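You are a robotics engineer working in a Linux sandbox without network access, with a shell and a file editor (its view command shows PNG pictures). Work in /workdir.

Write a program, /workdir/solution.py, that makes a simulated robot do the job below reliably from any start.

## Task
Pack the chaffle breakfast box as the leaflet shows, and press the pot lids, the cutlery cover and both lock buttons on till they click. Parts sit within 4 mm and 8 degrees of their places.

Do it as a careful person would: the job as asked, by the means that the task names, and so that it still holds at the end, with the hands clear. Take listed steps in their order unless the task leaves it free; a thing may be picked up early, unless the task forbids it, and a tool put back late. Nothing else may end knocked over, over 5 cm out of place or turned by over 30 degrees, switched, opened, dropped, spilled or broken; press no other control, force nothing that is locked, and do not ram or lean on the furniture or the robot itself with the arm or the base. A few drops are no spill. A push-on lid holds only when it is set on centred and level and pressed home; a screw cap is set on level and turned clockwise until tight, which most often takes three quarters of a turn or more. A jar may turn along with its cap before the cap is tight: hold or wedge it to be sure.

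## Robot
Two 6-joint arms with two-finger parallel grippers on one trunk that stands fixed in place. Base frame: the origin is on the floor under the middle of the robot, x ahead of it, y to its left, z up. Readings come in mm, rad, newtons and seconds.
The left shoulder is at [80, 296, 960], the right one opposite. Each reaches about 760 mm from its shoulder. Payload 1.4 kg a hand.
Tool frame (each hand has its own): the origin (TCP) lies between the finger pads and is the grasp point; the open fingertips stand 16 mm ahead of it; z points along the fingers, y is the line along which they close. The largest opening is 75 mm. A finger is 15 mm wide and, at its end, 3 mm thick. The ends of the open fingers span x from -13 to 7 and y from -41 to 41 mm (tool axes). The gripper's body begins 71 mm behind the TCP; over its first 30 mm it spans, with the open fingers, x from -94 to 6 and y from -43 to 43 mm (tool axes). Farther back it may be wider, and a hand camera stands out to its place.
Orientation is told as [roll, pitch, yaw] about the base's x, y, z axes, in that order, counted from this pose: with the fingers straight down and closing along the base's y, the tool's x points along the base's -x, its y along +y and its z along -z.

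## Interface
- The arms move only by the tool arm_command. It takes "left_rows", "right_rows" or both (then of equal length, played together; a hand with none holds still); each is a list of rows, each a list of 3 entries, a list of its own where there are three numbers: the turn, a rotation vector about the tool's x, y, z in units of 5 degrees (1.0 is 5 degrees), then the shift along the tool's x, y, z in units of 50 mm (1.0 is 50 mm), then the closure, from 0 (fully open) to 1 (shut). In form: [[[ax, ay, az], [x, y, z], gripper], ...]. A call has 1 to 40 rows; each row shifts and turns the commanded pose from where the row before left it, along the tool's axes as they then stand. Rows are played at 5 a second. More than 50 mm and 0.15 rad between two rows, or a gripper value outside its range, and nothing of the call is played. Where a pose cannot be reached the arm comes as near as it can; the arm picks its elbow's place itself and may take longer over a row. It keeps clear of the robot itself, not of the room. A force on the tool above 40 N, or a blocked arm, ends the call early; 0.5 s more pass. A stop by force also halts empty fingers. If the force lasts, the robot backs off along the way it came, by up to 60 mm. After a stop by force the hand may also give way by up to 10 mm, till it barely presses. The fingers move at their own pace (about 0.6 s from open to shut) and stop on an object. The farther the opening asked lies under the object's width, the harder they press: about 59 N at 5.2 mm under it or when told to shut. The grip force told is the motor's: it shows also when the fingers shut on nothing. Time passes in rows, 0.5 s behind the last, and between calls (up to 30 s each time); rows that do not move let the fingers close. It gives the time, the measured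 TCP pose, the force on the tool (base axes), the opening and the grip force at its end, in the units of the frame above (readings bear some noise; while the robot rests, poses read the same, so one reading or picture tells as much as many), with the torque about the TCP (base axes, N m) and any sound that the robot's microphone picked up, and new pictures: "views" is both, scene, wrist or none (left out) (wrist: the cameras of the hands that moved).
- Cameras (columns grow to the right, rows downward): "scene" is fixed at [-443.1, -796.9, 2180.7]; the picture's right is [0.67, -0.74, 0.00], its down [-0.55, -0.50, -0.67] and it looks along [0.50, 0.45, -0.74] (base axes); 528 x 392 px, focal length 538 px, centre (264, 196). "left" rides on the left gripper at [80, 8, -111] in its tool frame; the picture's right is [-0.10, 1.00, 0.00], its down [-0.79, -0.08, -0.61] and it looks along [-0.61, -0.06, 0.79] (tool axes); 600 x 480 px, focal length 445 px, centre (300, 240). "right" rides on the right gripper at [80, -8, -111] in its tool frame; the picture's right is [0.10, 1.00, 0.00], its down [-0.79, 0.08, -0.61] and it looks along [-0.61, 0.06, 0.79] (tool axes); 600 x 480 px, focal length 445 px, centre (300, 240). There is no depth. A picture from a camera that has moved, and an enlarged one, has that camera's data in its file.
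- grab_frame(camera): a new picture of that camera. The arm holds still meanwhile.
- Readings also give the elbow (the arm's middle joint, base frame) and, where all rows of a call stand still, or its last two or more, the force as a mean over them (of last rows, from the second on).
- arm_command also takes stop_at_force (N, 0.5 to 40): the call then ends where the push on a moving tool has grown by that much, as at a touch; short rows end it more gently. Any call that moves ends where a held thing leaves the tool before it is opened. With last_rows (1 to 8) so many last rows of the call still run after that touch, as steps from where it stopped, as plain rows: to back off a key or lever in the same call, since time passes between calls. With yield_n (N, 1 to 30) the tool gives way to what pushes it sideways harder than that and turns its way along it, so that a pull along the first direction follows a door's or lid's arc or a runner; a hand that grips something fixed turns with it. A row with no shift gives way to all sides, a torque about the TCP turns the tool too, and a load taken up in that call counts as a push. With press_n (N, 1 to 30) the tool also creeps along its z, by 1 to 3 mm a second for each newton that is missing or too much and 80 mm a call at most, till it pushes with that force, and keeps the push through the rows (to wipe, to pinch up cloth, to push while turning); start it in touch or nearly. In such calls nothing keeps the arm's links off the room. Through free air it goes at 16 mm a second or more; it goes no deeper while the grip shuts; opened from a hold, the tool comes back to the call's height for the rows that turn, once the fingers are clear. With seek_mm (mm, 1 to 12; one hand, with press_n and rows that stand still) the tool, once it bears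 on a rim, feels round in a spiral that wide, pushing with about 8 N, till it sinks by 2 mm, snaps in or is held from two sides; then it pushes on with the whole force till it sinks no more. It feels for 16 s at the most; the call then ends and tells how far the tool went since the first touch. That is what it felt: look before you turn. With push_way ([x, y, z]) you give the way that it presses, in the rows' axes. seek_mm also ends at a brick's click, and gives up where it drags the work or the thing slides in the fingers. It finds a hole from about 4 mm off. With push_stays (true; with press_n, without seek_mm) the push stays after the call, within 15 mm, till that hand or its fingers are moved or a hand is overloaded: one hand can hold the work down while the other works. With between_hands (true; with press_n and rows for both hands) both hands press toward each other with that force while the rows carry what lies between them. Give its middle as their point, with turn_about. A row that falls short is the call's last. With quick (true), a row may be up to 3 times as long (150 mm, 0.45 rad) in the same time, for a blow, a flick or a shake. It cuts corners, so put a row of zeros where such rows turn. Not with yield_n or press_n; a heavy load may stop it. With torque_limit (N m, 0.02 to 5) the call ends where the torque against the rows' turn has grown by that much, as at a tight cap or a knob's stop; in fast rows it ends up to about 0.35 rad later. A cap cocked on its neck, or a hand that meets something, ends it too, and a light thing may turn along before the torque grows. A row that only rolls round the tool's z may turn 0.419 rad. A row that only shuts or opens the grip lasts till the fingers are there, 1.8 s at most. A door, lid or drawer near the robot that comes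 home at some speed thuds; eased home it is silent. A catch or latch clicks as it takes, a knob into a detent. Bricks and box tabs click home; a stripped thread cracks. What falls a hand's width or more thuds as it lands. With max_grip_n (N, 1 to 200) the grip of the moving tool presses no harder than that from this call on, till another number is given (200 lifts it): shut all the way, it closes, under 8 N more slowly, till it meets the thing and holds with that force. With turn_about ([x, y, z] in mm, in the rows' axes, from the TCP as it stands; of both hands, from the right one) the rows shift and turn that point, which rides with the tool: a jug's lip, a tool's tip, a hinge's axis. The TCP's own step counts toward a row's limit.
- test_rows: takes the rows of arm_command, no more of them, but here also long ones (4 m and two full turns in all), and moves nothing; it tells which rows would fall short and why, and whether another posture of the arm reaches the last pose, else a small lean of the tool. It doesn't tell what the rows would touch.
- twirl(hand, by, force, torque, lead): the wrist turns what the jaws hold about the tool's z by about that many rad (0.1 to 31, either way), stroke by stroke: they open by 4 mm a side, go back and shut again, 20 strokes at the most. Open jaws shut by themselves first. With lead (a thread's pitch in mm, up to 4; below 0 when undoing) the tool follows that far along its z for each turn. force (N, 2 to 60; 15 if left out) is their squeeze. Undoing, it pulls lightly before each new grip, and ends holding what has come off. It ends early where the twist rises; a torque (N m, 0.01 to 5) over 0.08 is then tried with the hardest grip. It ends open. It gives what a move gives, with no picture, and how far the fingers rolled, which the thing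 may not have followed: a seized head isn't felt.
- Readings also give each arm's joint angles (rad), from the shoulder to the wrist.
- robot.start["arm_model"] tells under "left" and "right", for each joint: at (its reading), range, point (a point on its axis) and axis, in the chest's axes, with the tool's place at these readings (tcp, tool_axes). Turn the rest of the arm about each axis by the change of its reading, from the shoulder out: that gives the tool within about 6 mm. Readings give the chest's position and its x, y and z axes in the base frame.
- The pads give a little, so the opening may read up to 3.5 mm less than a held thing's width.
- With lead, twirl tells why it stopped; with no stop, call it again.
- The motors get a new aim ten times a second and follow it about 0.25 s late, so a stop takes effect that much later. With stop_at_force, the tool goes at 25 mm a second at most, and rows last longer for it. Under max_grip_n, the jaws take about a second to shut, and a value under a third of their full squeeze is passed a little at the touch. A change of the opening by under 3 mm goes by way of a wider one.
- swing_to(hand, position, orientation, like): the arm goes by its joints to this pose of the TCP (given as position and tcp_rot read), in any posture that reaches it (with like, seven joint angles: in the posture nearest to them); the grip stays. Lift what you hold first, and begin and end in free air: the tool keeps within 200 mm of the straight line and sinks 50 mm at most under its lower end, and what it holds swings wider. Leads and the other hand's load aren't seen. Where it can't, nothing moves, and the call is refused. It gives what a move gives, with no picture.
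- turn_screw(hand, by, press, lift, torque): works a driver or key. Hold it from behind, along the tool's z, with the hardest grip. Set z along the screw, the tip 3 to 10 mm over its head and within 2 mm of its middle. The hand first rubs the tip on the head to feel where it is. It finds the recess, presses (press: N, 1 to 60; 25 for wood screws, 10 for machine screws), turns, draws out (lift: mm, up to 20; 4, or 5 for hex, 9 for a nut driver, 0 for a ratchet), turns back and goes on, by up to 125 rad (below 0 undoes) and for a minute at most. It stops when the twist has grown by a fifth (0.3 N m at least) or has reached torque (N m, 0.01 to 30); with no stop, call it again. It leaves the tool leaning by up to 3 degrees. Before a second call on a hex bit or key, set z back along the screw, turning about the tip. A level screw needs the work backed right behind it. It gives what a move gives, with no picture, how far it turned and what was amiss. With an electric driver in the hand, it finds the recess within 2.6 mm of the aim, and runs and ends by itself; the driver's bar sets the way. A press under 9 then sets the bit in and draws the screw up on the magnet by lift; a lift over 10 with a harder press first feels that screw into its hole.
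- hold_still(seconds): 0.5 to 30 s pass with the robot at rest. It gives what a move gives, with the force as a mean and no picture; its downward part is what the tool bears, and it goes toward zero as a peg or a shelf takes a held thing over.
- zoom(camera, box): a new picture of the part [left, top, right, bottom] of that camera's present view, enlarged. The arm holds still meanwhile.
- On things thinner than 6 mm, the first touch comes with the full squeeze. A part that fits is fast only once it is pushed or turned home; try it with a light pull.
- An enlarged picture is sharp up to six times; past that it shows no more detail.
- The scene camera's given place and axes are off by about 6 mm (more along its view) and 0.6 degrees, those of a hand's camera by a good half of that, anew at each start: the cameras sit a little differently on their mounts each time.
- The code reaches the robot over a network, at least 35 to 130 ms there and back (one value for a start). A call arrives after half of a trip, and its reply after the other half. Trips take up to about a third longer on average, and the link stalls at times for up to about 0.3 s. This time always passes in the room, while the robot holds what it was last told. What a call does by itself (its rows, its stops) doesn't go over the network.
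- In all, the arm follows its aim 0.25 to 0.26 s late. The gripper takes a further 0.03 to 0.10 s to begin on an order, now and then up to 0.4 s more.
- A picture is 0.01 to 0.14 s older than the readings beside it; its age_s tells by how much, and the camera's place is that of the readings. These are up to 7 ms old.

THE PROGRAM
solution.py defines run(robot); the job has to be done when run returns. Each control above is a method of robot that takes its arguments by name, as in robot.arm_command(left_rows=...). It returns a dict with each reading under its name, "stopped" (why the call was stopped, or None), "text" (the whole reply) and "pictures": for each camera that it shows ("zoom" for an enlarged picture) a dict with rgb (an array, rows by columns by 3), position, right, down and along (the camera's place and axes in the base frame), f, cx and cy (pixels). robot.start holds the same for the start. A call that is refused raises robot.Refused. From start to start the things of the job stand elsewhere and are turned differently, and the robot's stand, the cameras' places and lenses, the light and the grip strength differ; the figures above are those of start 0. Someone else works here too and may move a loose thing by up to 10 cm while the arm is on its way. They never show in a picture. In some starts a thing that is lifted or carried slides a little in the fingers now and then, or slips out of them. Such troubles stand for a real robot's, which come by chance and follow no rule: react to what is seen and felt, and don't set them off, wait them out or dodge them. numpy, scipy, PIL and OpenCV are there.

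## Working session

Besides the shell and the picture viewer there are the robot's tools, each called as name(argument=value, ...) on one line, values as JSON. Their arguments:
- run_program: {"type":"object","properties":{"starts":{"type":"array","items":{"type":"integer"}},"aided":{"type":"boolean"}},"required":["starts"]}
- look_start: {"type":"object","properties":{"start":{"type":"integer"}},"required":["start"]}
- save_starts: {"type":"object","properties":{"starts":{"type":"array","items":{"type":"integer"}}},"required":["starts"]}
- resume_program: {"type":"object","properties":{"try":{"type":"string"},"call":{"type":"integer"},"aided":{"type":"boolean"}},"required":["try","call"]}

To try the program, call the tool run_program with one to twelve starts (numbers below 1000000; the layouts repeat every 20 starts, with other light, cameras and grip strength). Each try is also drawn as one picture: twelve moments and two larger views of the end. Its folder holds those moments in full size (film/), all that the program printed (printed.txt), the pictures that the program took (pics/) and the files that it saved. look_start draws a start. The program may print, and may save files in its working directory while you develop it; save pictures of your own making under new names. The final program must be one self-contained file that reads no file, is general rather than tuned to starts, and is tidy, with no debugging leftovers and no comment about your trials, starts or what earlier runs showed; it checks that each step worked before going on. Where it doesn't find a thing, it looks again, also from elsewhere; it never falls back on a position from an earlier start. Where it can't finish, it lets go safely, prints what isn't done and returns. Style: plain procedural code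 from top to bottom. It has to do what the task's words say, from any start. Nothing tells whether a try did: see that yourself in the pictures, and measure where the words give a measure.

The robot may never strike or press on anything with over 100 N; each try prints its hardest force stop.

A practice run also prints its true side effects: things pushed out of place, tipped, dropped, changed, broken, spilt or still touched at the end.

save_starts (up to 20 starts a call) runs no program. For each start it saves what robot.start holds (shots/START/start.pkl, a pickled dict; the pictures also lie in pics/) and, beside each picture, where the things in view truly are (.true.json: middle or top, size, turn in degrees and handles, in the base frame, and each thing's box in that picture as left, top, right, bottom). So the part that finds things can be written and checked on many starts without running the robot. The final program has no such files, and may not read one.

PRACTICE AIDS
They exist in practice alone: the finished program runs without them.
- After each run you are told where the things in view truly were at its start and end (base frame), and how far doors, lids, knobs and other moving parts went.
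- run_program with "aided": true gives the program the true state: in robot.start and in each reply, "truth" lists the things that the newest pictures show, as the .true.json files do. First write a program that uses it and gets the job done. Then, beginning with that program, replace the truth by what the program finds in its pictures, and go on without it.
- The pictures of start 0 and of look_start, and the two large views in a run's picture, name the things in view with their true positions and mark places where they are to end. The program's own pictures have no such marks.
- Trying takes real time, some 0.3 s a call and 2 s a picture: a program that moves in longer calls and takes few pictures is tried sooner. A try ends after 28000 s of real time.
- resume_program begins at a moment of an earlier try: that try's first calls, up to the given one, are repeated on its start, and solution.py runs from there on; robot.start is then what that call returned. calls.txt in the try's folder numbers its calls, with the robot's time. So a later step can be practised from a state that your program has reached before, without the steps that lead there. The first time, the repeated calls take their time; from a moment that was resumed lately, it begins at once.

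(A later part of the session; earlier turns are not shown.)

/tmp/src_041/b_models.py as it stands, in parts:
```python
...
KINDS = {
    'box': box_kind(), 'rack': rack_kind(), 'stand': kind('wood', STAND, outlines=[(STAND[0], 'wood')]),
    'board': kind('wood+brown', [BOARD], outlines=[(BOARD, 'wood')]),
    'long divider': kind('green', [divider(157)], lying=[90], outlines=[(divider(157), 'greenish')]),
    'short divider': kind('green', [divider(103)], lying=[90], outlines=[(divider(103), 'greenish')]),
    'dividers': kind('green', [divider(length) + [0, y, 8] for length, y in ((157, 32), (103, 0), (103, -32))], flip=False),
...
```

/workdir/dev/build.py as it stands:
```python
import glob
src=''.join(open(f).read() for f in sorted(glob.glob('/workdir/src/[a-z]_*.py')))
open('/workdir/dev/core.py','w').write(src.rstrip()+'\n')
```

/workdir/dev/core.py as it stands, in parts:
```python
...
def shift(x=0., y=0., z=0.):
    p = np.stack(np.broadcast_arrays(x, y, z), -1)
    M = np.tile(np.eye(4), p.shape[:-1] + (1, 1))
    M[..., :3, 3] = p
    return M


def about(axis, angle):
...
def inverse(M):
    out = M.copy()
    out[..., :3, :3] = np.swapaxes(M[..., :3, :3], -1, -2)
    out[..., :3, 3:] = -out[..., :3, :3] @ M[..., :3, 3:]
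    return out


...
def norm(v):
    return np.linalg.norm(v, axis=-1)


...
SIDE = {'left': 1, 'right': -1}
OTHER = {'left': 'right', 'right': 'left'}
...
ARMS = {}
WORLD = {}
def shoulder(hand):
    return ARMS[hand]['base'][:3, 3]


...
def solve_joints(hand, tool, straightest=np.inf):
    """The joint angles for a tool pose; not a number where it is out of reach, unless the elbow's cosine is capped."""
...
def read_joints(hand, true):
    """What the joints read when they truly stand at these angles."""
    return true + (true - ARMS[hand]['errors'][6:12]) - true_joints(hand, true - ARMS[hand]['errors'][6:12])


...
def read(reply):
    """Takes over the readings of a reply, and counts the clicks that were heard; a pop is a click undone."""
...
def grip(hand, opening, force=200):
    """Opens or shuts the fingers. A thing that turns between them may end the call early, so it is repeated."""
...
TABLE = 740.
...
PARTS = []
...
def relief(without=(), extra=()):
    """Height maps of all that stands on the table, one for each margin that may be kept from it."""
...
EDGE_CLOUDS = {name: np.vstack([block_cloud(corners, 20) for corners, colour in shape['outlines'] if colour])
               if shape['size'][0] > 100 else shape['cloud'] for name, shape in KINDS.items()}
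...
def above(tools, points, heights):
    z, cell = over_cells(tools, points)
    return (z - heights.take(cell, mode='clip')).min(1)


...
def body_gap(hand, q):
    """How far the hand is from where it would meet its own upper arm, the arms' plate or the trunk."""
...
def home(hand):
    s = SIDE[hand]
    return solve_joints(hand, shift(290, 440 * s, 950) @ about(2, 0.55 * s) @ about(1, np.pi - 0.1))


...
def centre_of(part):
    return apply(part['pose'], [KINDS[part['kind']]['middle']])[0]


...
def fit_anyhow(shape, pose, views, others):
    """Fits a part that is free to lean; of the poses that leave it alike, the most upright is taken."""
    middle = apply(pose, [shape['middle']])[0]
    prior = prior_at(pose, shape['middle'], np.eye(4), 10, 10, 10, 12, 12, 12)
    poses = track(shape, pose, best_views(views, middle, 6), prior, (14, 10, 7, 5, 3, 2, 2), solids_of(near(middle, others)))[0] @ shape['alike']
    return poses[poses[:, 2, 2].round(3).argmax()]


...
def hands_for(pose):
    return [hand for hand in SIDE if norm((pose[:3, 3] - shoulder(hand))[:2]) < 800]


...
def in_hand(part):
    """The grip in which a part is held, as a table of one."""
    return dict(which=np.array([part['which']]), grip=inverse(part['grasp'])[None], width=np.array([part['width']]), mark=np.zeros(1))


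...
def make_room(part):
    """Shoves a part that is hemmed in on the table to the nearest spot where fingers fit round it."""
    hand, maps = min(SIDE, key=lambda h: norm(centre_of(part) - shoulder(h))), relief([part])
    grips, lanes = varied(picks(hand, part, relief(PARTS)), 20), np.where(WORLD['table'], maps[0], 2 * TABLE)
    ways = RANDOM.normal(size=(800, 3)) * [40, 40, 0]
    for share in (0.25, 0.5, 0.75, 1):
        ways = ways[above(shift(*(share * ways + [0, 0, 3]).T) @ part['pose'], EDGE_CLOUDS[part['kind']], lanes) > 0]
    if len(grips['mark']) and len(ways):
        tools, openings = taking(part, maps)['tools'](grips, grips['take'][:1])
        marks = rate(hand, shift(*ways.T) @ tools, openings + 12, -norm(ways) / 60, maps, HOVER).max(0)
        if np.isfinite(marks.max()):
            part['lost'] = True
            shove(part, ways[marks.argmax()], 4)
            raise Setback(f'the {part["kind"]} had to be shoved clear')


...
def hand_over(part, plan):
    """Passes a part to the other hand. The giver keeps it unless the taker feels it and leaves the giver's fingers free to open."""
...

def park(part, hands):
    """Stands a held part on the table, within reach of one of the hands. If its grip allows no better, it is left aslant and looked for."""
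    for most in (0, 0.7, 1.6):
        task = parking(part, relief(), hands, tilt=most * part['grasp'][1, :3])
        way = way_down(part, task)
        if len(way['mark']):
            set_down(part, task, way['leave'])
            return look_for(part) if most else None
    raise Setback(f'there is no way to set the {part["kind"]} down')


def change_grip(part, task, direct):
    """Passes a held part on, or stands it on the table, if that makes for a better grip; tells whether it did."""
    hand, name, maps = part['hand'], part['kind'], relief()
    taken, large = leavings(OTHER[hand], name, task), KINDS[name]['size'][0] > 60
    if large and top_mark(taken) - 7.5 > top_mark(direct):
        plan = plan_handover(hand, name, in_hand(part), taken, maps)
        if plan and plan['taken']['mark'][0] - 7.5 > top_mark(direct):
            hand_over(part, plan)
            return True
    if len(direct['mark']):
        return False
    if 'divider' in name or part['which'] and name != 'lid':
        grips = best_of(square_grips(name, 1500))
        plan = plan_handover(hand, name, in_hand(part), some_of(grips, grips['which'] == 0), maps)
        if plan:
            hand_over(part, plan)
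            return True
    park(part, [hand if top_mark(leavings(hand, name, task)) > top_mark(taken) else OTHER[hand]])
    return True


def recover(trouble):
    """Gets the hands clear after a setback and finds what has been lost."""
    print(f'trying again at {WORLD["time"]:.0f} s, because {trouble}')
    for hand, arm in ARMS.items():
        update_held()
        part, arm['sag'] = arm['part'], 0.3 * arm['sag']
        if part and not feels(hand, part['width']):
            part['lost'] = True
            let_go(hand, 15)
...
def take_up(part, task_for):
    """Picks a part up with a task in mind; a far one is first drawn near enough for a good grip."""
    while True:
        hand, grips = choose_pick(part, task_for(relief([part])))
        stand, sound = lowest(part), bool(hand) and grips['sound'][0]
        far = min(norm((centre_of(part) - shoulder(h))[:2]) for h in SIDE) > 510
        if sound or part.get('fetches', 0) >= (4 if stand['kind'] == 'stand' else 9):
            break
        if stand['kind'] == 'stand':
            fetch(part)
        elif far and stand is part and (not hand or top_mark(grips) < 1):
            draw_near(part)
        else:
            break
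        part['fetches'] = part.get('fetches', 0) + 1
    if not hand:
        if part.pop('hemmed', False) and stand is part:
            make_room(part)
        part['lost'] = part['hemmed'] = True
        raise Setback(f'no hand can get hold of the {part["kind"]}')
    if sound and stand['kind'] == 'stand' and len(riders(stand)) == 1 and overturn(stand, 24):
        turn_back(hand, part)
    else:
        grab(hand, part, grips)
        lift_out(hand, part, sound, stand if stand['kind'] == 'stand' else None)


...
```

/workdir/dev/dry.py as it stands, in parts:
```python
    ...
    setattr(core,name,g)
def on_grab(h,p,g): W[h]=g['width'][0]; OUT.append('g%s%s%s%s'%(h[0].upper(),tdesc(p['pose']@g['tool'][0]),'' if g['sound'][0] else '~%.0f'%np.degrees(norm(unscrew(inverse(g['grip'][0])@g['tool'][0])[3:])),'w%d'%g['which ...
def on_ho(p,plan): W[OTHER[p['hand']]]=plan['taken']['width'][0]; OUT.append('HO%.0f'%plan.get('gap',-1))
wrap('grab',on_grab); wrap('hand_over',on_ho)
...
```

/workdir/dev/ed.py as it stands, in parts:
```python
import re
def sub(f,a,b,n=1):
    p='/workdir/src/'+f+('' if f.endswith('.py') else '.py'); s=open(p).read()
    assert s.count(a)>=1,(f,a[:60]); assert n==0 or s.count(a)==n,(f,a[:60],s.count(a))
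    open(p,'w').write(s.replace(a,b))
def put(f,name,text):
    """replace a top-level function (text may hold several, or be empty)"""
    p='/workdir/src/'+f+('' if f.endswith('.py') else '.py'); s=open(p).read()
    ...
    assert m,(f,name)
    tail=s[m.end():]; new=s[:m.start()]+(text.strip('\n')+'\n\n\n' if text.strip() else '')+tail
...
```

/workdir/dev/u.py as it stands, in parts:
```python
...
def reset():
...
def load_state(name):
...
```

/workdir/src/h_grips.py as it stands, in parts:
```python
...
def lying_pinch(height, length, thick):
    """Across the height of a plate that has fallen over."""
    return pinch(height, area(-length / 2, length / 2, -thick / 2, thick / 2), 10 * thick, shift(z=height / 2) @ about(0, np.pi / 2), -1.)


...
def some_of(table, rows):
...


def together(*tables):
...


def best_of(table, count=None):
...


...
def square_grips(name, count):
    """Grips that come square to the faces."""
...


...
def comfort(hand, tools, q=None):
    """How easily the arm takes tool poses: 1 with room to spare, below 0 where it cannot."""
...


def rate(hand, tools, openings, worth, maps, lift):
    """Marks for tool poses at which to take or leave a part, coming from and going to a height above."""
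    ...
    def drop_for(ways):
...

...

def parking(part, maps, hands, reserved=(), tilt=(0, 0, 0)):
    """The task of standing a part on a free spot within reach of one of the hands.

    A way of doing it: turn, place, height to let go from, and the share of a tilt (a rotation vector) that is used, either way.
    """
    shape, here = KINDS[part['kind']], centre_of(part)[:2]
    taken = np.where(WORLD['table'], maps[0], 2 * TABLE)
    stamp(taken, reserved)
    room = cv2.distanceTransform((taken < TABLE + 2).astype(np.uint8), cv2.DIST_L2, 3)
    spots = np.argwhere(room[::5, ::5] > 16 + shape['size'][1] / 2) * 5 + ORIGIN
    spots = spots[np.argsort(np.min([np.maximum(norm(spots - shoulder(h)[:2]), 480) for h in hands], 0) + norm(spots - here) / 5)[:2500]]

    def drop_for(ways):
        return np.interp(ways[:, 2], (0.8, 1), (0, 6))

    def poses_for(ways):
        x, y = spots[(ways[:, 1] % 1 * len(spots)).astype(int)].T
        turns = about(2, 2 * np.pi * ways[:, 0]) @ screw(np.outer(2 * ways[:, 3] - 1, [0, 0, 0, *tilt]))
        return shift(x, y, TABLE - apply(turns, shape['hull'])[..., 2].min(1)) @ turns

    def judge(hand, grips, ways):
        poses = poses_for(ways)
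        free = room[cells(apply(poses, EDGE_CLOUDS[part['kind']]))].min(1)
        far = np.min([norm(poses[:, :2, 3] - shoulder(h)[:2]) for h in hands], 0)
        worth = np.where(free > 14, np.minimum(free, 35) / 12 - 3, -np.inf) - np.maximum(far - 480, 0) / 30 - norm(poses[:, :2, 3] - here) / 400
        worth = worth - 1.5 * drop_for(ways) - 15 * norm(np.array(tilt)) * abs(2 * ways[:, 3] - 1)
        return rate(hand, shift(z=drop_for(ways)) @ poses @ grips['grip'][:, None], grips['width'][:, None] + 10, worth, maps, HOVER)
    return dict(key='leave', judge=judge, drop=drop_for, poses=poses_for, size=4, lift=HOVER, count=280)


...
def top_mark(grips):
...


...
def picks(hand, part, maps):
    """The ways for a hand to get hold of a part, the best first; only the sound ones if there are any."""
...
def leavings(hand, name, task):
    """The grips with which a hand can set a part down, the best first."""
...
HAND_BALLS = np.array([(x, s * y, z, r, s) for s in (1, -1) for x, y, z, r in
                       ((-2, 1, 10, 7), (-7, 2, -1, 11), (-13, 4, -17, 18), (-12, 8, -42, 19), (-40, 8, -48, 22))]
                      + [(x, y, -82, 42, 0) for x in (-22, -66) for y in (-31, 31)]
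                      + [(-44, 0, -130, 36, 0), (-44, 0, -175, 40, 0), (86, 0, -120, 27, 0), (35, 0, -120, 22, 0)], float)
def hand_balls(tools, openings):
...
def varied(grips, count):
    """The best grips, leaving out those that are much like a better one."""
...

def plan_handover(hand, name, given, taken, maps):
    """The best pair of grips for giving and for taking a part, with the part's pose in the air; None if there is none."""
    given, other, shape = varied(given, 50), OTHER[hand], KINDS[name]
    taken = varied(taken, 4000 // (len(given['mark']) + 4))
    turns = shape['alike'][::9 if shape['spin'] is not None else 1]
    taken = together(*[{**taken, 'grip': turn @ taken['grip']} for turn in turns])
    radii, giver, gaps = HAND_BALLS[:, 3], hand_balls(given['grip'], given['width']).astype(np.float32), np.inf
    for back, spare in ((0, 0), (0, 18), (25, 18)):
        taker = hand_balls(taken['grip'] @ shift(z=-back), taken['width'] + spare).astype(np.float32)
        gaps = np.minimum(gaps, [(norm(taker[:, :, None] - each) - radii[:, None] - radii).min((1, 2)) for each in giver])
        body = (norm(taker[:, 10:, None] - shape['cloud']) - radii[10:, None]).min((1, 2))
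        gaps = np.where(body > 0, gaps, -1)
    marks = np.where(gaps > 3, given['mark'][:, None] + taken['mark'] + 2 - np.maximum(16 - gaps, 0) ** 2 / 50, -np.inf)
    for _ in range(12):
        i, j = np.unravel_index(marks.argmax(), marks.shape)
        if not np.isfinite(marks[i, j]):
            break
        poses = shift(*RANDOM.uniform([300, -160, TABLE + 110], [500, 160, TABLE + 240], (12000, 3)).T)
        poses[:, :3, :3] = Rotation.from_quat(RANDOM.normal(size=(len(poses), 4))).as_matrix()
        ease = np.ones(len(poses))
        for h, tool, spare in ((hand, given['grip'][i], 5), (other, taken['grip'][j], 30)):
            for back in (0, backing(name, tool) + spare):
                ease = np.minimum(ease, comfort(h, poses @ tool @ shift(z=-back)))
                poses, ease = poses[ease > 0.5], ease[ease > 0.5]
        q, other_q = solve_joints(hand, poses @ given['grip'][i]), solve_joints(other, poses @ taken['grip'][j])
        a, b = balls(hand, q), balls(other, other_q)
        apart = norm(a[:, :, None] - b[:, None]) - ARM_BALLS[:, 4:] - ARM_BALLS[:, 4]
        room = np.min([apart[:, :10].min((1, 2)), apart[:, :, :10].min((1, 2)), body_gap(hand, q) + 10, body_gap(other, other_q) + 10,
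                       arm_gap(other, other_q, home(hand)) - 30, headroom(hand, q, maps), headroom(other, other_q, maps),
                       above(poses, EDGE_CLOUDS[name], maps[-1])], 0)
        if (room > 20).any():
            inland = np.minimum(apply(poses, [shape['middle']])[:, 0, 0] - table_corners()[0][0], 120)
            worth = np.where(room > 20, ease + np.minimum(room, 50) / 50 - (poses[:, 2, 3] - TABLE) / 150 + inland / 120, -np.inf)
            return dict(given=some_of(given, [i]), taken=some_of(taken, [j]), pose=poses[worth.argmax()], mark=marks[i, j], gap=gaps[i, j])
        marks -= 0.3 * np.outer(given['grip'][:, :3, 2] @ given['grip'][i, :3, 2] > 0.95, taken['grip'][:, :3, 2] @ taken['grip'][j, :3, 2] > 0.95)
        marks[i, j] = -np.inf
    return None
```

```bash
cd /workdir; grep -n "rests\|alike\|LYING\|flip" src/*.py | cut -c1-210; grep -n "def find(" -A32 src/g_finding.py; grep -n "def likeliest" -A14 src/*.py; grep -n "def fit_flat" -A14 src/*.py
```

```text
src/b_models.py:13:def kind(colour, pieces, lines=(), spin=None, flip=True, lying=(), **more):
src/b_models.py:16:    It looks alike when turned about its spin axis, and with flip when turned end for end.
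src/b_models.py:21:    alike = about(2, np.array([0, np.pi] if flip and spin != 2 else [0.]))
src/b_models.py:23:        alike = (alike[:, None] @ shift(*middle) @ about(spin, np.arange(0, 360, 5) * DEG) @ shift(*-middle)).reshape(-1, 4, 4)
src/b_models.py:24:    rests = about(0, np.array([0., *lying]) * DEG) @ shift(*-middle)
src/b_models.py:25:    rests[:, 2, 3] -= apply(rests, hull)[..., 2].min(1)
src/b_models.py:30:            'size': size, 'middle': middle, 'spin': spin, 'flip': flip and spin != 2, 'alike': alike, 'rests': rests, **more}
src/b_models.py:106:    return kind(colour, pieces, flip=False, hull=block(-71, 71, -5.4, 5.4, 0, 8))
src/b_models.py:124:    'dividers': kind('green', [divider(length) + [0, y, 8] for length, y in ((157, 32), (103, 0), (103, -32))], flip=False),
src/b_models.py:133:KINDS['dividers']['rests'] = np.eye(4)[None]
src/e_vision.py:342:        alike = (norm(poses[:, :2, 3] - poses[0, :2, 3]) < 45) & (abs(np.sin(heading(poses) - heading(poses[0]))) < 0.4)
src/e_vision.py:343:        pose = hunt(shape, poses[alike], [view], [maps], np.diag([12, 12, 8, 0.035, 0.035, 0.08]), keep=8)[0][0]
src/e_vision.py:344:        poses = poses[~alike]
src/e_vision.py:347:        for flip in (0, np.pi) if guess is None else (0,):
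src/e_vision.py:348:            fits.append(track(shape, pose @ about(2, flip), [view], weights(10, 10, 10, 2, 2, 3), (7, 5, 4, 3, 2, 2)))
src/f_looking.py:119:            alike = norm(q - true_joints(hand))
src/f_looking.py:120:            need = np.maximum(need - seen[alike.argmin()], 0)
src/f_looking.py:121:            seen[alike < 0.5] = 0
src/g_finding.py:32:    size, rests, best, poses = ((np.array(high) - low) / step).astype(int), shape['rests'][:1 if flat else None], [], []
src/g_finding.py:33:    for rest in rests:
src/g_finding.py:37:        for yaw in np.arange(0, 1 if len(shape['alike']) == 72 else 180, 10) * DEG:
src/g_finding.py:44:    which = np.reshape(best, (len(rests), -1, *size)).argmax(1) + np.arange(0, len(best), len(best) // len(rests))[:, None, None]
src/g_finding.py:71:    """The nearest pose in which the part rests on the table."""
src/g_finding.py:72:    poses = (pose @ shape['alike'])[:, None] @ inverse(shape['rests'])
src/g_finding.py:75:    rest = about(2, heading(poses[i, k])) @ shape['rests'][k]
src/g_finding.py:142:    tries = [poses[0]] + ([poses[0] @ about(2, np.pi)] if len(shape['alike']) == 1 else [])
src/g_finding.py:180:    marks = [(credit(shape, pose, views, others) - 0.25 * abs(pose[2, 1:3]).min() * (len(shape['rests']) > 1), pose)
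src/h_grips.py:190:        return seat @ about(2, np.pi * (ways[:, 1] > 0.5) * KINDS[name]['flip']) @ spin_of(name, ways[:, 0])
src/h_grips.py:312:    turns = shape['alike'][::9 if shape['spin'] is not None else 1]
src/i_observing.py:211:    """Fits a part that is free to lean; of the poses that leave it alike, the most upright is taken."""
src/i_observing.py:214:    poses = track(shape, pose, best_views(views, middle, 6), prior, (14, 10, 7, 5, 3, 2, 2), solids_of(near(middle, others)))[0] @ shape['alike']
src/i_observing.py:229:    poses = screw(leans) @ about(2, RANDOM.uniform(0, 2 * np.pi, 6000)) @ shape['rests'][RANDOM.integers(len(shape['rests']), size=6000)]
src/j_handling.py:118:    """Notes that a hand holds a part; of the turns that leave the part alike, it is taken to be upright to the hand."""
src/j_handling.py:119:    grasps = grasp @ KINDS[part['kind']]['alike']
src/k_job.py:248:    turns = unscrew(inverse(pose) @ part['pose'] @ shape['alike'])[:, 3:] * [part['kind'] not in RELEASE, 1, 1]
185:def find(name, views, low, high, wanted=1, flat=False):
186-    """The poses of up to so many parts of a kind that are not yet known, the surest first."""
187-    shape, others, fits, found = KINDS[name], standing(), [], []
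188-    for seed in seeds(shape, views, low, high, 2 * wanted + 12, flat):
189-        sure = [dict(kind=name, pose=pose) for mark, pose in fits if mark > 0.68]
190-        if len(sure) < wanted and not clashes(shape, shift(z=9 * (not flat)) @ seed[0], others + sure, flat):
191-            poses = [pose for start in seed for pose in fit_at(shape, start, views, others + sure, flat)]
192-            fits.append(likeliest(shape, poses, views, others + sure, flat))
193-    for mark, pose in sorted(fits, key=lambda fit: -fit[0]):
194-        if len(found) < wanted and mark > 0.4 and not clashes(shape, pose, found):
195-            found.append(dict(kind=name, pose=pose))
196-    return [part['pose'] for part in found]
197-
198-
199-def recalibrate(views, things):
200-    """Adds the sightings of things that stand flat on the table to the calibration."""
201-    first = len(SPOTS)
202-    SPOTS.extend(thing['pose'] for thing in things)
203-    for view in views:
204-        fits = {}
205-        for k, thing in enumerate(things):
206-            if sees(view, apply(thing['pose'], KINDS[thing['kind']]['hull'])).mean() > 0.45:
207-                fit = fit_part(thing, alone(view), weights(3, 3, 3, 0.6, 0.6, 1.5), (7, 4, 3, 2))
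208-                if fit[2] > 0.6 and fit[3] > 20:
209-                    fits[first + k] = fit
210-        note_sightings(view, fits)
211-    calibrate(5)
212-    for thing, pose in zip(things, SPOTS[first:]):
213-        follow(thing, pose)
214-    for view in views:
215-        pose_view(view)
216-
217-
src/g_finding.py:178:def likeliest(shape, poses, views, others, flat=False):
src/g_finding.py-179-    """The credit of the best of some poses, and that pose. A slab that stands or lies is likelier than one that leans."""
src/g_finding.py-180-    marks = [(credit(shape, pose, views, others) - 0.25 * abs(pose[2, 1:3]).min() * (len(shape['rests']) > 1), pose)
src/g_finding.py-181-             for pose in poses if not clashes(shape, pose, others, flat)]
src/g_finding.py-182-    return max(marks, key=lambda mark: mark[0], default=(0., None))
src/g_finding.py-183-
src/g_finding.py-184-
src/g_finding.py-185-def find(name, views, low, high, wanted=1, flat=False):
src/g_finding.py-186-    """The poses of up to so many parts of a kind that are not yet known, the surest first."""
src/g_finding.py-187-    shape, others, fits, found = KINDS[name], standing(), [], []
src/g_finding.py-188-    for seed in seeds(shape, views, low, high, 2 * wanted + 12, flat):
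src/g_finding.py-189-        sure = [dict(kind=name, pose=pose) for mark, pose in fits if mark > 0.68]
src/g_finding.py-190-        if len(sure) < wanted and not clashes(shape, shift(z=9 * (not flat)) @ seed[0], others + sure, flat):
src/g_finding.py-191-            poses = [pose for start in seed for pose in fit_at(shape, start, views, others + sure, flat)]
src/g_finding.py-192-            fits.append(likeliest(shape, poses, views, others + sure, flat))
src/g_finding.py:106:def fit_flat(shape, pose, views, others, give=0.3):
src/g_finding.py-107-    prior = prior_at(pose, shape['middle'], np.eye(4), 8, 8, give, give, give, 8)
src/g_finding.py-108-    return track(shape, pose, views, prior, (8, 6, 4, 3, 2, 2), solids_of(others))
src/g_finding.py-109-
src/g_finding.py-110-
src/g_finding.py-111-def fit_loose(shape, pose, views, others):
src/g_finding.py-112-    """Tracks a part that lies about, as resting on what is under it unless the pictures speak against that."""
src/g_finding.py-113-    free = track(shape, pose, views, prior_at(pose, shape['middle'], np.eye(4), 8, 8, 4, 5, 5, 8), (7, 5, 4, 3, 2, 2), solids_of(others))
src/g_finding.py-114-    middle = apply(free[0], [shape['middle']])[0]
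src/g_finding.py-115-    sight = np.mean([unit(view['pose'][:3, 3] - middle) for view in views], 0)
src/g_finding.py-116-    rest = free[0]
src/g_finding.py-117-    for _ in range(2):
src/g_finding.py-118-        rest, borne = dropped(shape, rest, others)
src/g_finding.py-119-        rest = shift(*(middle + sight / sight[2] * (apply(rest, [shape['middle']])[0, 2] - middle[2]) - apply(rest, [shape['middle']])[0])) @ rest
src/g_finding.py-120-    settled = fit_flat(shape, rest, views, others, 2.5 if borne else 0.3)
```

```bash
cd /workdir; sed -n 108,134p src/b_models.py; cd dev; cat > flat2.py <<'EOF'
import dry
from dry import *
import sys
rng=np.random.default_rng(1)
for kind,flip in [(k,f) for k in sys.argv[1].split(',') for f in (0,1)]:
  res=[]
  for L in (1,9,12,13):
    reset(); load_state('/workdir/states/start%d/state.pkl'%L); W['t']=0
    for h,a in ARMS.items(): a.update(q=read_joints(h,home(h)),sag=np.zeros(6),opening=75.); a['aim']=a['q'].copy()
    p=[p for p in PARTS if p['kind']==kind][0]; p['on']=None; maps=relief([p]); lanes=np.where(WORLD['table'],maps[0],2*TABLE); n=0
    rng=np.random.default_rng(L)
    while n<8:
        pose=shift(rng.uniform(280,640),rng.uniform(-600,600),TABLE)@about(2,rng.uniform(0,7))@KINDS[kind]['rests'][1]@about(2,np.pi*flip)
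        if above(shift(z=1)@pose[None],EDGE_CLOUDS[kind],lanes)[0]<0: continue
        n+=1; p['pose']=pose; m=relief()
        g=max((core.picks(h,p,m) for h in core.hands_for(pose)),key=top_mark)
        res.append('%d:%s'%(min(norm((centre_of(p)-shoulder(h))[:2]) for h in SIDE),'%.1f%s'%(top_mark(g),'' if g['sound'][0] else '~') if len(g['mark']) else '--'))
  print(kind,'y up' if p['pose'][2,1]>0 else 'y down',sum('--' not in r for r in res),len(res),' '.join(sorted(res)))
EOF
python3 flat2.py "short divider,long divider" & python3 flat2.py "chaffle,ice pack"; wait
```

```text
def rack_kind():
    ribs = [rib for y in (-48, -16, 16, 48) for rib in slot(0, y, 60, 16, 2.5, 22, 6)]
    base = block(-50.5, 50.5, -63, 63, 0, 6)
    return kind('white', [base] + ribs, outlines=[(base, 'white')] + [(rib, None) for rib in ribs], sign=('white', 0.25))


BEARERS = ('rack', 'board', 'stand', 'lid', 'cover')
BOARD = block(-57, 57, -44, 44, 0, 9)
STAND = [block(-60, 60, -48, 48, 0, 8)] + [rib for y in (-32, 0, 32) for rib in slot(0, y, 83, 4, 4, 24, 8)]
IN_STAND = [('long divider', shift(0, 32, 8)), ('short divider', shift(0, 0, 8)), ('short divider', shift(0, -32, 8))]
KINDS = {
    'box': box_kind(), 'rack': rack_kind(), 'stand': kind('wood', STAND, outlines=[(STAND[0], 'wood')]),
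    'board': kind('wood+brown', [BOARD], outlines=[(BOARD, 'wood')]),
    'long divider': kind('green', [divider(157)], lying=[90], outlines=[(divider(157), 'greenish')]),
    'short divider': kind('green', [divider(103)], lying=[90], outlines=[(divider(103), 'greenish')]),
    'dividers': kind('green', [divider(length) + [0, y, 8] for length, y in ((157, 32), (103, 0), (103, -32))], flip=False),
    'sausage': sausage_kind(), 'chaffle': chaffle_kind(), 'lid': lid_kind(), 'cheese pot': cheese_pot_kind(),
    'ice pack': kind('blue', [rounded(block(-41.7, 41.7, -7.6, 7.6, 4.3, 48.7), 4.3)], lying=[90]),
    'syrup pot': kind('warm', [disc(19.1, (0, 37.6))], [disc(17.7, (37.6,))], spin=2, full=True),
    'pot lid': kind('green', [turned([(22.6, 0), (22.6, 9), (22, 10.7)])], spin=2),
    'button': kind('red', [turned([(10, 0), (10, 12.4), (9.55, 14.3)], 24)], spin=2),
    'fork': cutlery_kind('yellow', block(35.3, 71, -9, 9, 0.5, 3.5)),
    'spoon': cutlery_kind('orange', disc(1, (1.5, 4.5)) * [18, 9, 1] + [53, 0, 0]),
    'cover': kind('white', [block(-81.8, 81.8, -28.6, 28.6, 0, 11.6)])}
KINDS['dividers']['rests'] = np.eye(4)[None]

short divider y up 13 32 233:-- 268:-- 271:4.7 301:3.6~ 301:5.3 310:3.0~ 316:-- 324:4.8 336:-- 338:4.0~ 344:5.0~ 357:5.1~ 371:-- 433:4.4 445:-- 446:-- 481:-- 492:-- 493:3.5~ 494:-- 498:-- 515:3.7 522:-- 527:3.0~ 541:-- 545:3.4 553:-- 560:-- 562:-- 566:-- 567:-- 570:--
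short divider y down 27 32 233:5.5 268:5.6 271:5.1 301:5.1 301:5.5 310:4.9 316:3.9 324:4.4 336:5.5 338:5.0 344:5.6 357:5.6 371:4.4 433:5.0 445:4.1 446:3.9 481:5.2 492:5.4 493:4.6 494:4.9 498:3.5~ 515:3.9 522:2.3~ 527:4.4~ 541:-- 545:4.3 553:3.8~ 560:-- 562:-- 566:-- 567:-- 570:3.1~
long divider y up 9 32 233:-- 284:-- 294:4.2~ 301:-- 312:4.7 315:-- 332:-- 335:-- 335:-- 361:-- 366:2.0~ 381:2.1~ 387:-- 445:3.4~ 456:2.0~ 481:4.5 491:-- 492:-- 504:4.1 508:2.9~ 515:-- 531:-- 541:-- 551:-- 553:-- 554:-- 559:-- 566:-- 567:-- 567:-- 579:-- 605:--
long divider y down 26 32 233:5.5 284:5.5 294:5.3 301:5.1 312:5.4 315:-- 332:5.5 335:4.8 335:5.2 361:5.0 366:5.3 381:4.9 387:4.0 445:4.1 456:4.2 481:5.2 491:5.1 492:5.5 504:4.3 508:4.3 515:4.0 531:2.6~ 541:-- 551:4.3 553:3.9~ 554:-- 559:2.8 566:2.4~ 567:-- 567:-- 579:2.5~ 605:--
chaffle y up 29 32 233:6.6 239:5.9 281:6.7 288:6.6 294:6.6 340:5.5 381:6.2 384:6.3 394:6.5 410:5.9 421:6.3 424:6.7 434:6.5 446:6.1 454:6.6 472:6.6 479:6.1 480:-- 485:6.2 491:4.8 492:6.5 493:6.0 503:-- 516:5.6 522:4.7 541:3.7 542:6.3 545:6.4 553:6.2 568:-- 570:6.5 591:6.2
chaffle y down 31 32 233:6.6 239:6.5 281:6.7 288:6.6 294:6.6 340:5.7 381:6.5 384:6.3 394:6.4 410:6.0 421:6.3 424:6.7 434:6.6 446:6.2 454:6.6 472:6.6 479:6.1 480:1.2 485:6.2 491:4.7 492:6.6 493:6.0 503:-- 516:5.7 522:4.8 541:0.8 542:6.4 545:6.4 553:6.6 568:3.1 570:6.6 591:6.2
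ice pack y up 31 32 233:6.5 270:5.4 281:6.6 291:6.4 294:6.5 313:6.5 336:6.5 338:6.3 374:5.7 394:6.1 407:5.3 410:6.1 422:5.9 432:4.8 446:5.2 480:4.0 487:6.5 491:5.9 492:6.4 493:5.9 503:4.6 516:5.8 537:5.3 541:-- 543:3.2~ 545:6.2 553:6.5 561:5.5 570:6.4 588:6.3 591:6.3 601:5.0
ice pack y down 32 32 233:6.5 270:5.5 281:6.6 291:6.5 294:6.5 313:6.5 327:6.5 328:6.5 336:6.5 338:6.5 394:6.3 407:5.4 410:5.1 410:6.2 422:5.9 432:4.8 446:5.2 480:4.3 487:6.5 491:6.4 492:6.4 493:5.9 503:5.1 516:5.9 537:5.3 541:4.8 545:6.3 553:6.5 561:5.8 570:6.4 591:6.3 601:5.0
```

```bash
cd /workdir; python3 - <<'EOF'
import sys; sys.path.insert(0,'dev')
from ed import *
sub('h_grips',"shift(z=height / 2) @ about(0, np.pi / 2), -1.)","shift(z=height / 2) @ about(0, -np.pi / 2), -1.)")
sub('i_observing',"return poses[poses[:, 2, 2].round(3).argmax()]","return poses[(poses[:, 2, 2].round(3) + 1e-4 * poses[:, 2, 1].round()).argmax()]")
s=open('src/h_grips.py').read()
a=s.index('def plan_handover'); b=s.index('    for _ in range(12):\n        i, j = np.unravel')
s=s[:a]+'''def pairings(name, given, taken):
    """The taking grips in all the turns that leave the part alike, and a mark for each pair of grips that keeps the hands apart."""
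    shape = KINDS[name]
    taken = together(*[{**taken, 'grip': turn @ taken['grip']} for turn in shape['alike'][::9 if shape['spin'] is not None else 1]])
    radii, giver, gaps = HAND_BALLS[:, 3], hand_balls(given['grip'], given['width']).astype(np.float32), np.inf
    for back, spare in ((0, 0), (0, 18), (25, 18)):
        taker = hand_balls(taken['grip'] @ shift(z=-back), taken['width'] + spare).astype(np.float32)
        gaps = np.minimum(gaps, [(norm(taker[:, :, None] - each) - radii[:, None] - radii).min((1, 2)) for each in giver])
        body = (norm(taker[:, 10:, None] - shape['cloud']) - radii[10:, None]).min((1, 2))
        gaps = np.where(body > 0, gaps, -1)
    return taken, np.where(gaps > 3, given['mark'][:, None] + taken['mark'] + 2 - np.maximum(16 - gaps, 0) ** 2 / 50, -np.inf)


def plan_handover(hand, name, given, taken, maps):
    """The best pair of grips for giving and for taking a part, with the part's pose in the air; None if there is none."""
    given, other, shape = varied(given, 50), OTHER[hand], KINDS[name]
    taken, marks = pairings(name, given, varied(taken, 4000 // (len(given['mark']) + 4)))
'''+s[b:]
s=s.replace(", gap=gaps[i, j])",")")
open('src/h_grips.py','w').write(s)
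put('k_job','change_grip','''
def change_grip(part, task, direct):
    """Passes a held part on, or stands it on the table, if that makes for a better grip; tells whether it did.

    A part that can't stand may be passed on just to be taken back in another grip.
    """
    hand, name, maps = part['hand'], part['kind'], relief()
    taken, large = leavings(OTHER[hand], name, task), KINDS[name]['size'][0] > 60
    if large and top_mark(taken) - 7.5 > top_mark(direct):
        plan = plan_handover(hand, name, in_hand(part), taken, maps)
        if plan and plan['taken']['mark'][0] - 7.5 > top_mark(direct):
            hand_over(part, plan)
            return True
    if len(direct['mark']):
        return False
    own = leavings(hand, name, task)
    if 'divider' in name or part['which'] and name != 'lid':
        grips = best_of(square_grips(name, 1500))
        grips = varied(some_of(grips, grips['which'] == 0), 400)
        if len(own['mark']):
            grips['mark'] = np.maximum(grips['mark'], pairings(name, grips, varied(own, 15))[1].max(1))
        plan = plan_handover(hand, name, in_hand(part), best_of(grips), maps)
        if plan:
            hand_over(part, plan)
            return True
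    hand, grips = (hand, own) if top_mark(own) > top_mark(taken) else (OTHER[hand], taken)
    park(part, [hand], varied(grips, 10)['grip'] if len(KINDS[name]['alike']) == 1 else ())
    return True
''')
sub('k_job',"def park(part, hands):","def park(part, hands, regrips=()):")
sub('k_job',"tilt=most * part['grasp'][1, :3])","tilt=most * part['grasp'][1, :3], regrips=regrips)")
sub('h_grips','''def parking(part, maps, hands, reserved=(), tilt=(0, 0, 0)):
    """The task of standing a part on a free spot within reach of one of the hands.
''','''def parking(part, maps, hands, reserved=(), tilt=(0, 0, 0), regrips=()):
    """The task of standing a part on a free spot within reach of one of the hands, at best so that one of some later grips can be had.
''')
sub('h_grips','''        return rate(hand, shift(z=drop_for(ways)) @ poses @ grips''','''        worth += 1.5 * np.max([0 * far] + [comfort(hands[0], poses @ regrip) for regrip in regrips], 0)
        return rate(hand, shift(z=drop_for(ways)) @ poses @ grips''')
sub('k_job',"if part.pop('hemmed', False) and stand is part:","if part.pop('hemmed', False) and stand is part and centre_of(part)[2] < TABLE + 13:")
sub('j_handling','"""Shoves a part that is hemmed in','"""Shoves a low part that is hemmed in')
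EOF
python3 dev/build.py; python3 dev/lint.py; cd dev; python3 - <<'EOF'
s=open('dry.py').read()
s=s.replace("OUT.append('HO%.0f'%plan.get('gap',-1))","OUT.append('HO%.0f'%gap_of(p,plan))")
s=s.replace("def on_grab","def gap_of(p,plan):\n    r=HAND_BALLS[:,3]; a=hand_balls(inverse(p['grasp'])[None],np.array([p['width']]))[0]; b=hand_balls(plan['taken']['grip'],plan['taken']['width'])[0]\n    return (norm(a[:,None]-b)-r[:,None]-r).min()\ndef on_grab",1)
open('dry.py','w').write(s)
EOF
(python3 dry.py 0,1,2,3,4,5,6,7,8,9 > /tmp/d1.txt &  python3 dry.py 10,11,12,13,14,15,16,17,18,19 > /tmp/d2.txt; wait); cat /tmp/d1.txt /tmp/d2.txt | sed -E 's/-1  :[^|]*\|//'
```

```text
unused top ['run']
dups ['KINDS']
long lines 0 150
Counter({'box': 21, 'heard': 10, 'table': 7, 'fixtures': 6, 'robot': 4, 'time': 2})
start0 t802 cpu22  0lo: gLl63 drag36/-11 LOOK gLl60 seatl60 | 3sa: gLl21 HO19 seatl13 | 4sa: gLl43 HO36 seatl13d1 | 5ic: gLl13 parkl5 gRl32 seatl32d23 | 7ch: gLl3 seatl7 <noroute left set_down head[25.  8.] gap[156.  33.] body[176. 172.]> | 9ch: gLl4w1 HO11 seatl9d5
start1 t724 cpu20  0lo: gLl10~10 drag27/18 LOOK gLl63 seatl63 | 9ch: gLl60~52 <tip l58 r34->34 at[-3.  0. 32.]->[ 3.  0. 30.] move[-11.  -5.  -4.] back43->47> parkl51 gLl10 seatl10
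start2 t764 cpu22  0lo: gLl67~16 drag38/0 LOOK gLl67 HO18 seatl29 | 3sa: gLl21 HO15 seatl14d2 | 9ch: gLl59~32 <tip l57 r-18->-16 at[ 8.  0. 37.]->[ 4.  0. 35.] move[ 1.  9. -2.] back39->45> parkl55 gRl2 seatl2d1 | 18sp: gRl11 parkl11 gRl5 seatl5d12
start3 t795 cpu25  0lo: gLl5 drag40/21 LOOK gLl44 seatl44 | 2sh: gLl7 HO8 HO17 seatl27 | 3sa: gLl27 HO13 seatl16d7 | 5ic: draw LOOK gLl46~46 <tip l43 r-43->-39 at[ 0.  0. 41.]->[ 3.  0. 32.] move[-10. -11.  -9.] back41->56> parkl19 gLl43 seatl43d23
start4 t660 cpu19  0lo: gLl19 drag38/15 LOOK gLl42 seatl42 | 5ic: gLl64~40 seatl64d22 | 9ch: gLl59~21 seatl57d7
start5 t697 cpu22  0lo: gLl25~16 drag41/8 LOOK gLl41 seatl41 | 7ch: gLl15w1 HO9 seatl13
start6 t722 cpu23  0lo: gLl24 drag39/18 LOOK gLl46 seatl46 | 4sa: gLl42 HO16 seatl12d1 | 9ch: draw LOOK gLl46~47 <tip l45 r40->38 at[ 4.  0. 37.]->[ 1.  0. 25.] move[ -8.   8. -13.] back34->46> parkl26 gLl2 seatl1
start7 t655 cpu19  4sa: gLl48 HO12 seatl14
start8 t748 cpu20  0lo: gLl15 drag32/17 LOOK gLl41 seatl41 | 5ic: draw LOOK gLl62~32 seatl58d25 | 9ch: gLl59~35 <tip l53 r-29->-32 at[12.  0. 35.]->[ 5.  0. 22.] move[  0.  11. -13.] back36->49> parkl45 gLl2 seatl2
start9 t734 cpu13  0lo: gRl59 HO14 HO18 seatl14 | 5ic: gLl46 HO14 seatl18d20 | 9ch: gRl57 parkl57 gRl12 seatl12d2
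start10 t761 cpu25  0lo: gLl7 drag38/13 LOOK gLl17 HO17 HO20 seatl18 | 3sa: gLl13 HO18 seatl23d3 | 9ch: gLl54~32 seatl54d7 | 18sp: draw LOOK gLl45 parkl44 gRl6 seatl6d11
start11 t645 cpu16 -1  : gRl5 parkl5 gRl0 parkl0 gLl1 drag135/0
start12 t771 cpu18  0lo: gLl17~10 drag39/-13 LOOK gLl40 seatl40 | 5ic: draw LOOK gLl62~42 <tip l58 r30->29 at[ 4.  0. 42.]->[ 4.  0. 43.] move[ -9. -13.   1.] back59->60> parkl53 gLl12 seatl12d22
start13 t788 cpu25  0lo: gLl34~34 drag43/10 LOOK gLl51~16 drag3/-0 LOOK gLl63 HO23 seatl33 | 1sh: gLl44 HO8 seatl39 | 2sh: gLl52 HO14 HO16 seatl35 | 13po: gLl0 parkl0 gRl2 seatl2
start14 t715 cpu22  0lo: gLl21~19 drag42/-15 LOOK gLl64 seatl64 | 7ch: gLl4w1 HO10 <noroute right hand_over head[160. 108.] gap[125.   5.] body[67.  3.]> !!no free way for the right arm!! HO11 seatl7d1
start15 t621 cpu19  8ch: gLl49~20 seatl47
start16 t681 cpu21  0lo: gLl21~13 drag32/-13 LOOK gLl56 seatl56 | 5ic: gLl53~19 seatl53d24
start17 t668 cpu20  9ch: gLl64~45 <tip l60 r-44->-43 at[13.  0. 31.]->[ 4.  0. 29.] move[-4. 17. -5.] back38->45> parkl47 gRl2 seatl2
start18 t736 cpu23  0lo: gLl2 drag38/11 LOOK gLl28 seatl28 | 3sa: gLl4 HO14 seatl17 | 5ic: gLl49 HO15 seatl38d17 | 9ch: gLl59~26 parkl61d2 gLl1 seatl1
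start19 t771 cpu20  0lo: gLl66~21 drag42/-6 LOOK gLl62 HO29 seatl30 | 1sh: gLl66 HO12 seatl32 | 2sh: gLl51 HO11 seatl39 | 9ch: draw LOOK gLl60~40 <tip l58 r29->28 at[-5.  0. 36.]->[-4.  0. 33.] move[ -4. -11.  -3.] back40->45> parkl54 gLl5 seatl5
```

```bash
cd /workdir; python3 - <<'EOF'
import sys; sys.path.insert(0,'dev')
from ed import *
sub('h_grips','''                poses, ease = poses[ease > 0.5], ease[ease > 0.5]
''','''                poses, ease = poses[ease > 0.5], ease[ease > 0.5]
            ease = np.minimum(ease, body_gap(h, solve_joints(h, poses @ tool @ shift(z=-back))) / 30)
''')
EOF
python3 dev/build.py; python3 dev/lint.py; sed -n '/^def plan_handover/,$p' src/h_grips.py; cd dev; (python3 dry.py 0,14,9 > /tmp/d1.txt &  python3 dry.py 13,5 > /tmp/d2.txt; wait); cat /tmp/d1.txt /tmp/d2.txt | sed -E 's/-1  :[^|]*\|//'; cd ..; cp dev/core.py solution.py; rm -rf /tmp/src_043; cp -r src /tmp/src_043
```

```text
unused top ['run']
dups ['KINDS']
long lines 0 150
Counter({'box': 21, 'heard': 10, 'table': 7, 'fixtures': 6, 'robot': 4, 'time': 2})
def plan_handover(hand, name, given, taken, maps):
    """The best pair of grips for giving and for taking a part, with the part's pose in the air; None if there is none."""
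    given, other, shape = varied(given, 50), OTHER[hand], KINDS[name]
    taken, marks = pairings(name, given, varied(taken, 4000 // (len(given['mark']) + 4)))
    for _ in range(12):
        i, j = np.unravel_index(marks.argmax(), marks.shape)
        if not np.isfinite(marks[i, j]):
            break
        poses = shift(*RANDOM.uniform([300, -160, TABLE + 110], [500, 160, TABLE + 240], (12000, 3)).T)
        poses[:, :3, :3] = Rotation.from_quat(RANDOM.normal(size=(len(poses), 4))).as_matrix()
        ease = np.ones(len(poses))
        for h, tool, spare in ((hand, given['grip'][i], 5), (other, taken['grip'][j], 30)):
            for back in (0, backing(name, tool) + spare):
                ease = np.minimum(ease, comfort(h, poses @ tool @ shift(z=-back)))
                poses, ease = poses[ease > 0.5], ease[ease > 0.5]
            ease = np.minimum(ease, body_gap(h, solve_joints(h, poses @ tool @ shift(z=-back))) / 30)
        q, other_q = solve_joints(hand, poses @ given['grip'][i]), solve_joints(other, poses @ taken['grip'][j])
        a, b = balls(hand, q), balls(other, other_q)
        apart = norm(a[:, :, None] - b[:, None]) - ARM_BALLS[:, 4:] - ARM_BALLS[:, 4]
        room = np.min([apart[:, :10].min((1, 2)), apart[:, :, :10].min((1, 2)), body_gap(hand, q) + 10, body_gap(other, other_q) + 10,
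                       arm_gap(other, other_q, home(hand)) - 30, headroom(hand, q, maps), headroom(other, other_q, maps),
                       above(poses, EDGE_CLOUDS[name], maps[-1])], 0)
        if (room > 20).any():
            inland = np.minimum(apply(poses, [shape['middle']])[:, 0, 0] - table_corners()[0][0], 120)
            worth = np.where(room > 20, ease + np.minimum(room, 50) / 50 - (poses[:, 2, 3] - TABLE) / 150 + inland / 120, -np.inf)
            return dict(given=some_of(given, [i]), taken=some_of(taken, [j]), pose=poses[worth.argmax()], mark=marks[i, j])
        marks -= 0.3 * np.outer(given['grip'][:, :3, 2] @ given['grip'][i, :3, 2] > 0.95, taken['grip'][:, :3, 2] @ taken['grip'][j, :3, 2] > 0.95)
        marks[i, j] = -np.inf
    return None
start0 t802 cpu19  0lo: gLl63 drag36/-11 LOOK gLl60 seatl60 | 3sa: gLl21 HO19 seatl13 | 4sa: gLl43 HO36 seatl13d1 | 5ic: gLl13 parkl5 gRl32 seatl32d23 | 7ch: gLl3 seatl7 <noroute left set_down head[25.  8.] gap[156.  33.] body[176. 172.]> | 9ch: gLl4w1 HO11 seatl9d5
start14 t700 cpu18  0lo: gLl47~30 drag41/0 LOOK gLl59 seatl59 | 7ch: gLl7w1 HO9 seatl11d2
start9 t672 cpu13  9ch: gRl58 parkl57 gRl7 seatl7
start13 t741 cpu22  0lo: gLl58~41 drag45/1 LOOK gRl63 seatl63 | 1sh: gLl67 HO17 seatl42 | 2sh: gRl68~4 HO15 seatl38 | 3sa: gLl12 HO15 seatl18 | 13po: gLl1 parkl1 gRl1 seatl1
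start5 t703 cpu23  0lo: gLl45~17 drag42/5 LOOK gLl45 seatl44 | 4sa: gLl43 HO15 seatl12 | 7ch: gLl6w1 HO11 seatl10
```

```bash
cd /workdir; python3 - <<'EOF'
import sys; sys.path.insert(0,'dev')
from ed import *
sub('h_grips','''            ease = np.minimum(ease, body_gap(h, solve_joints(h, poses @ tool @ shift(z=-back))) / 30)
''','''            clear = body_gap(h, solve_joints(h, poses @ tool @ shift(z=-back))) > 20
            poses, ease = poses[clear], ease[clear]
''')
EOF
python3 dev/build.py; python3 dev/lint.py; cd dev; (python3 dry.py 14 > /tmp/d1.txt &  python3 dry.py 13 > /tmp/d2.txt; wait); cat /tmp/d1.txt /tmp/d2.txt | sed -E 's/-1  :[^|]*\|//'; cd ..; cp dev/core.py solution.py; rm -rf /tmp/src_043; cp -r src /tmp/src_043
```

```text
unused top ['run']
dups ['KINDS']
long lines 0 150
Counter({'box': 21, 'heard': 10, 'table': 7, 'fixtures': 6, 'robot': 4, 'time': 2})
start14 t718 cpu21  0lo: gLl40~20 drag42/-6 LOOK gLl63 seatl63 | 7ch: gLl3w1 HO12 seatl12
start13 t741 cpu25  0lo: gLl58~41 drag45/1 LOOK gRl63 seatl63 | 1sh: gLl67 HO17 seatl42 | 2sh: gRl68~4 HO15 seatl38 | 3sa: gLl12 HO15 seatl18 | 13po: gLl1 parkl1 gRl1 seatl1
```

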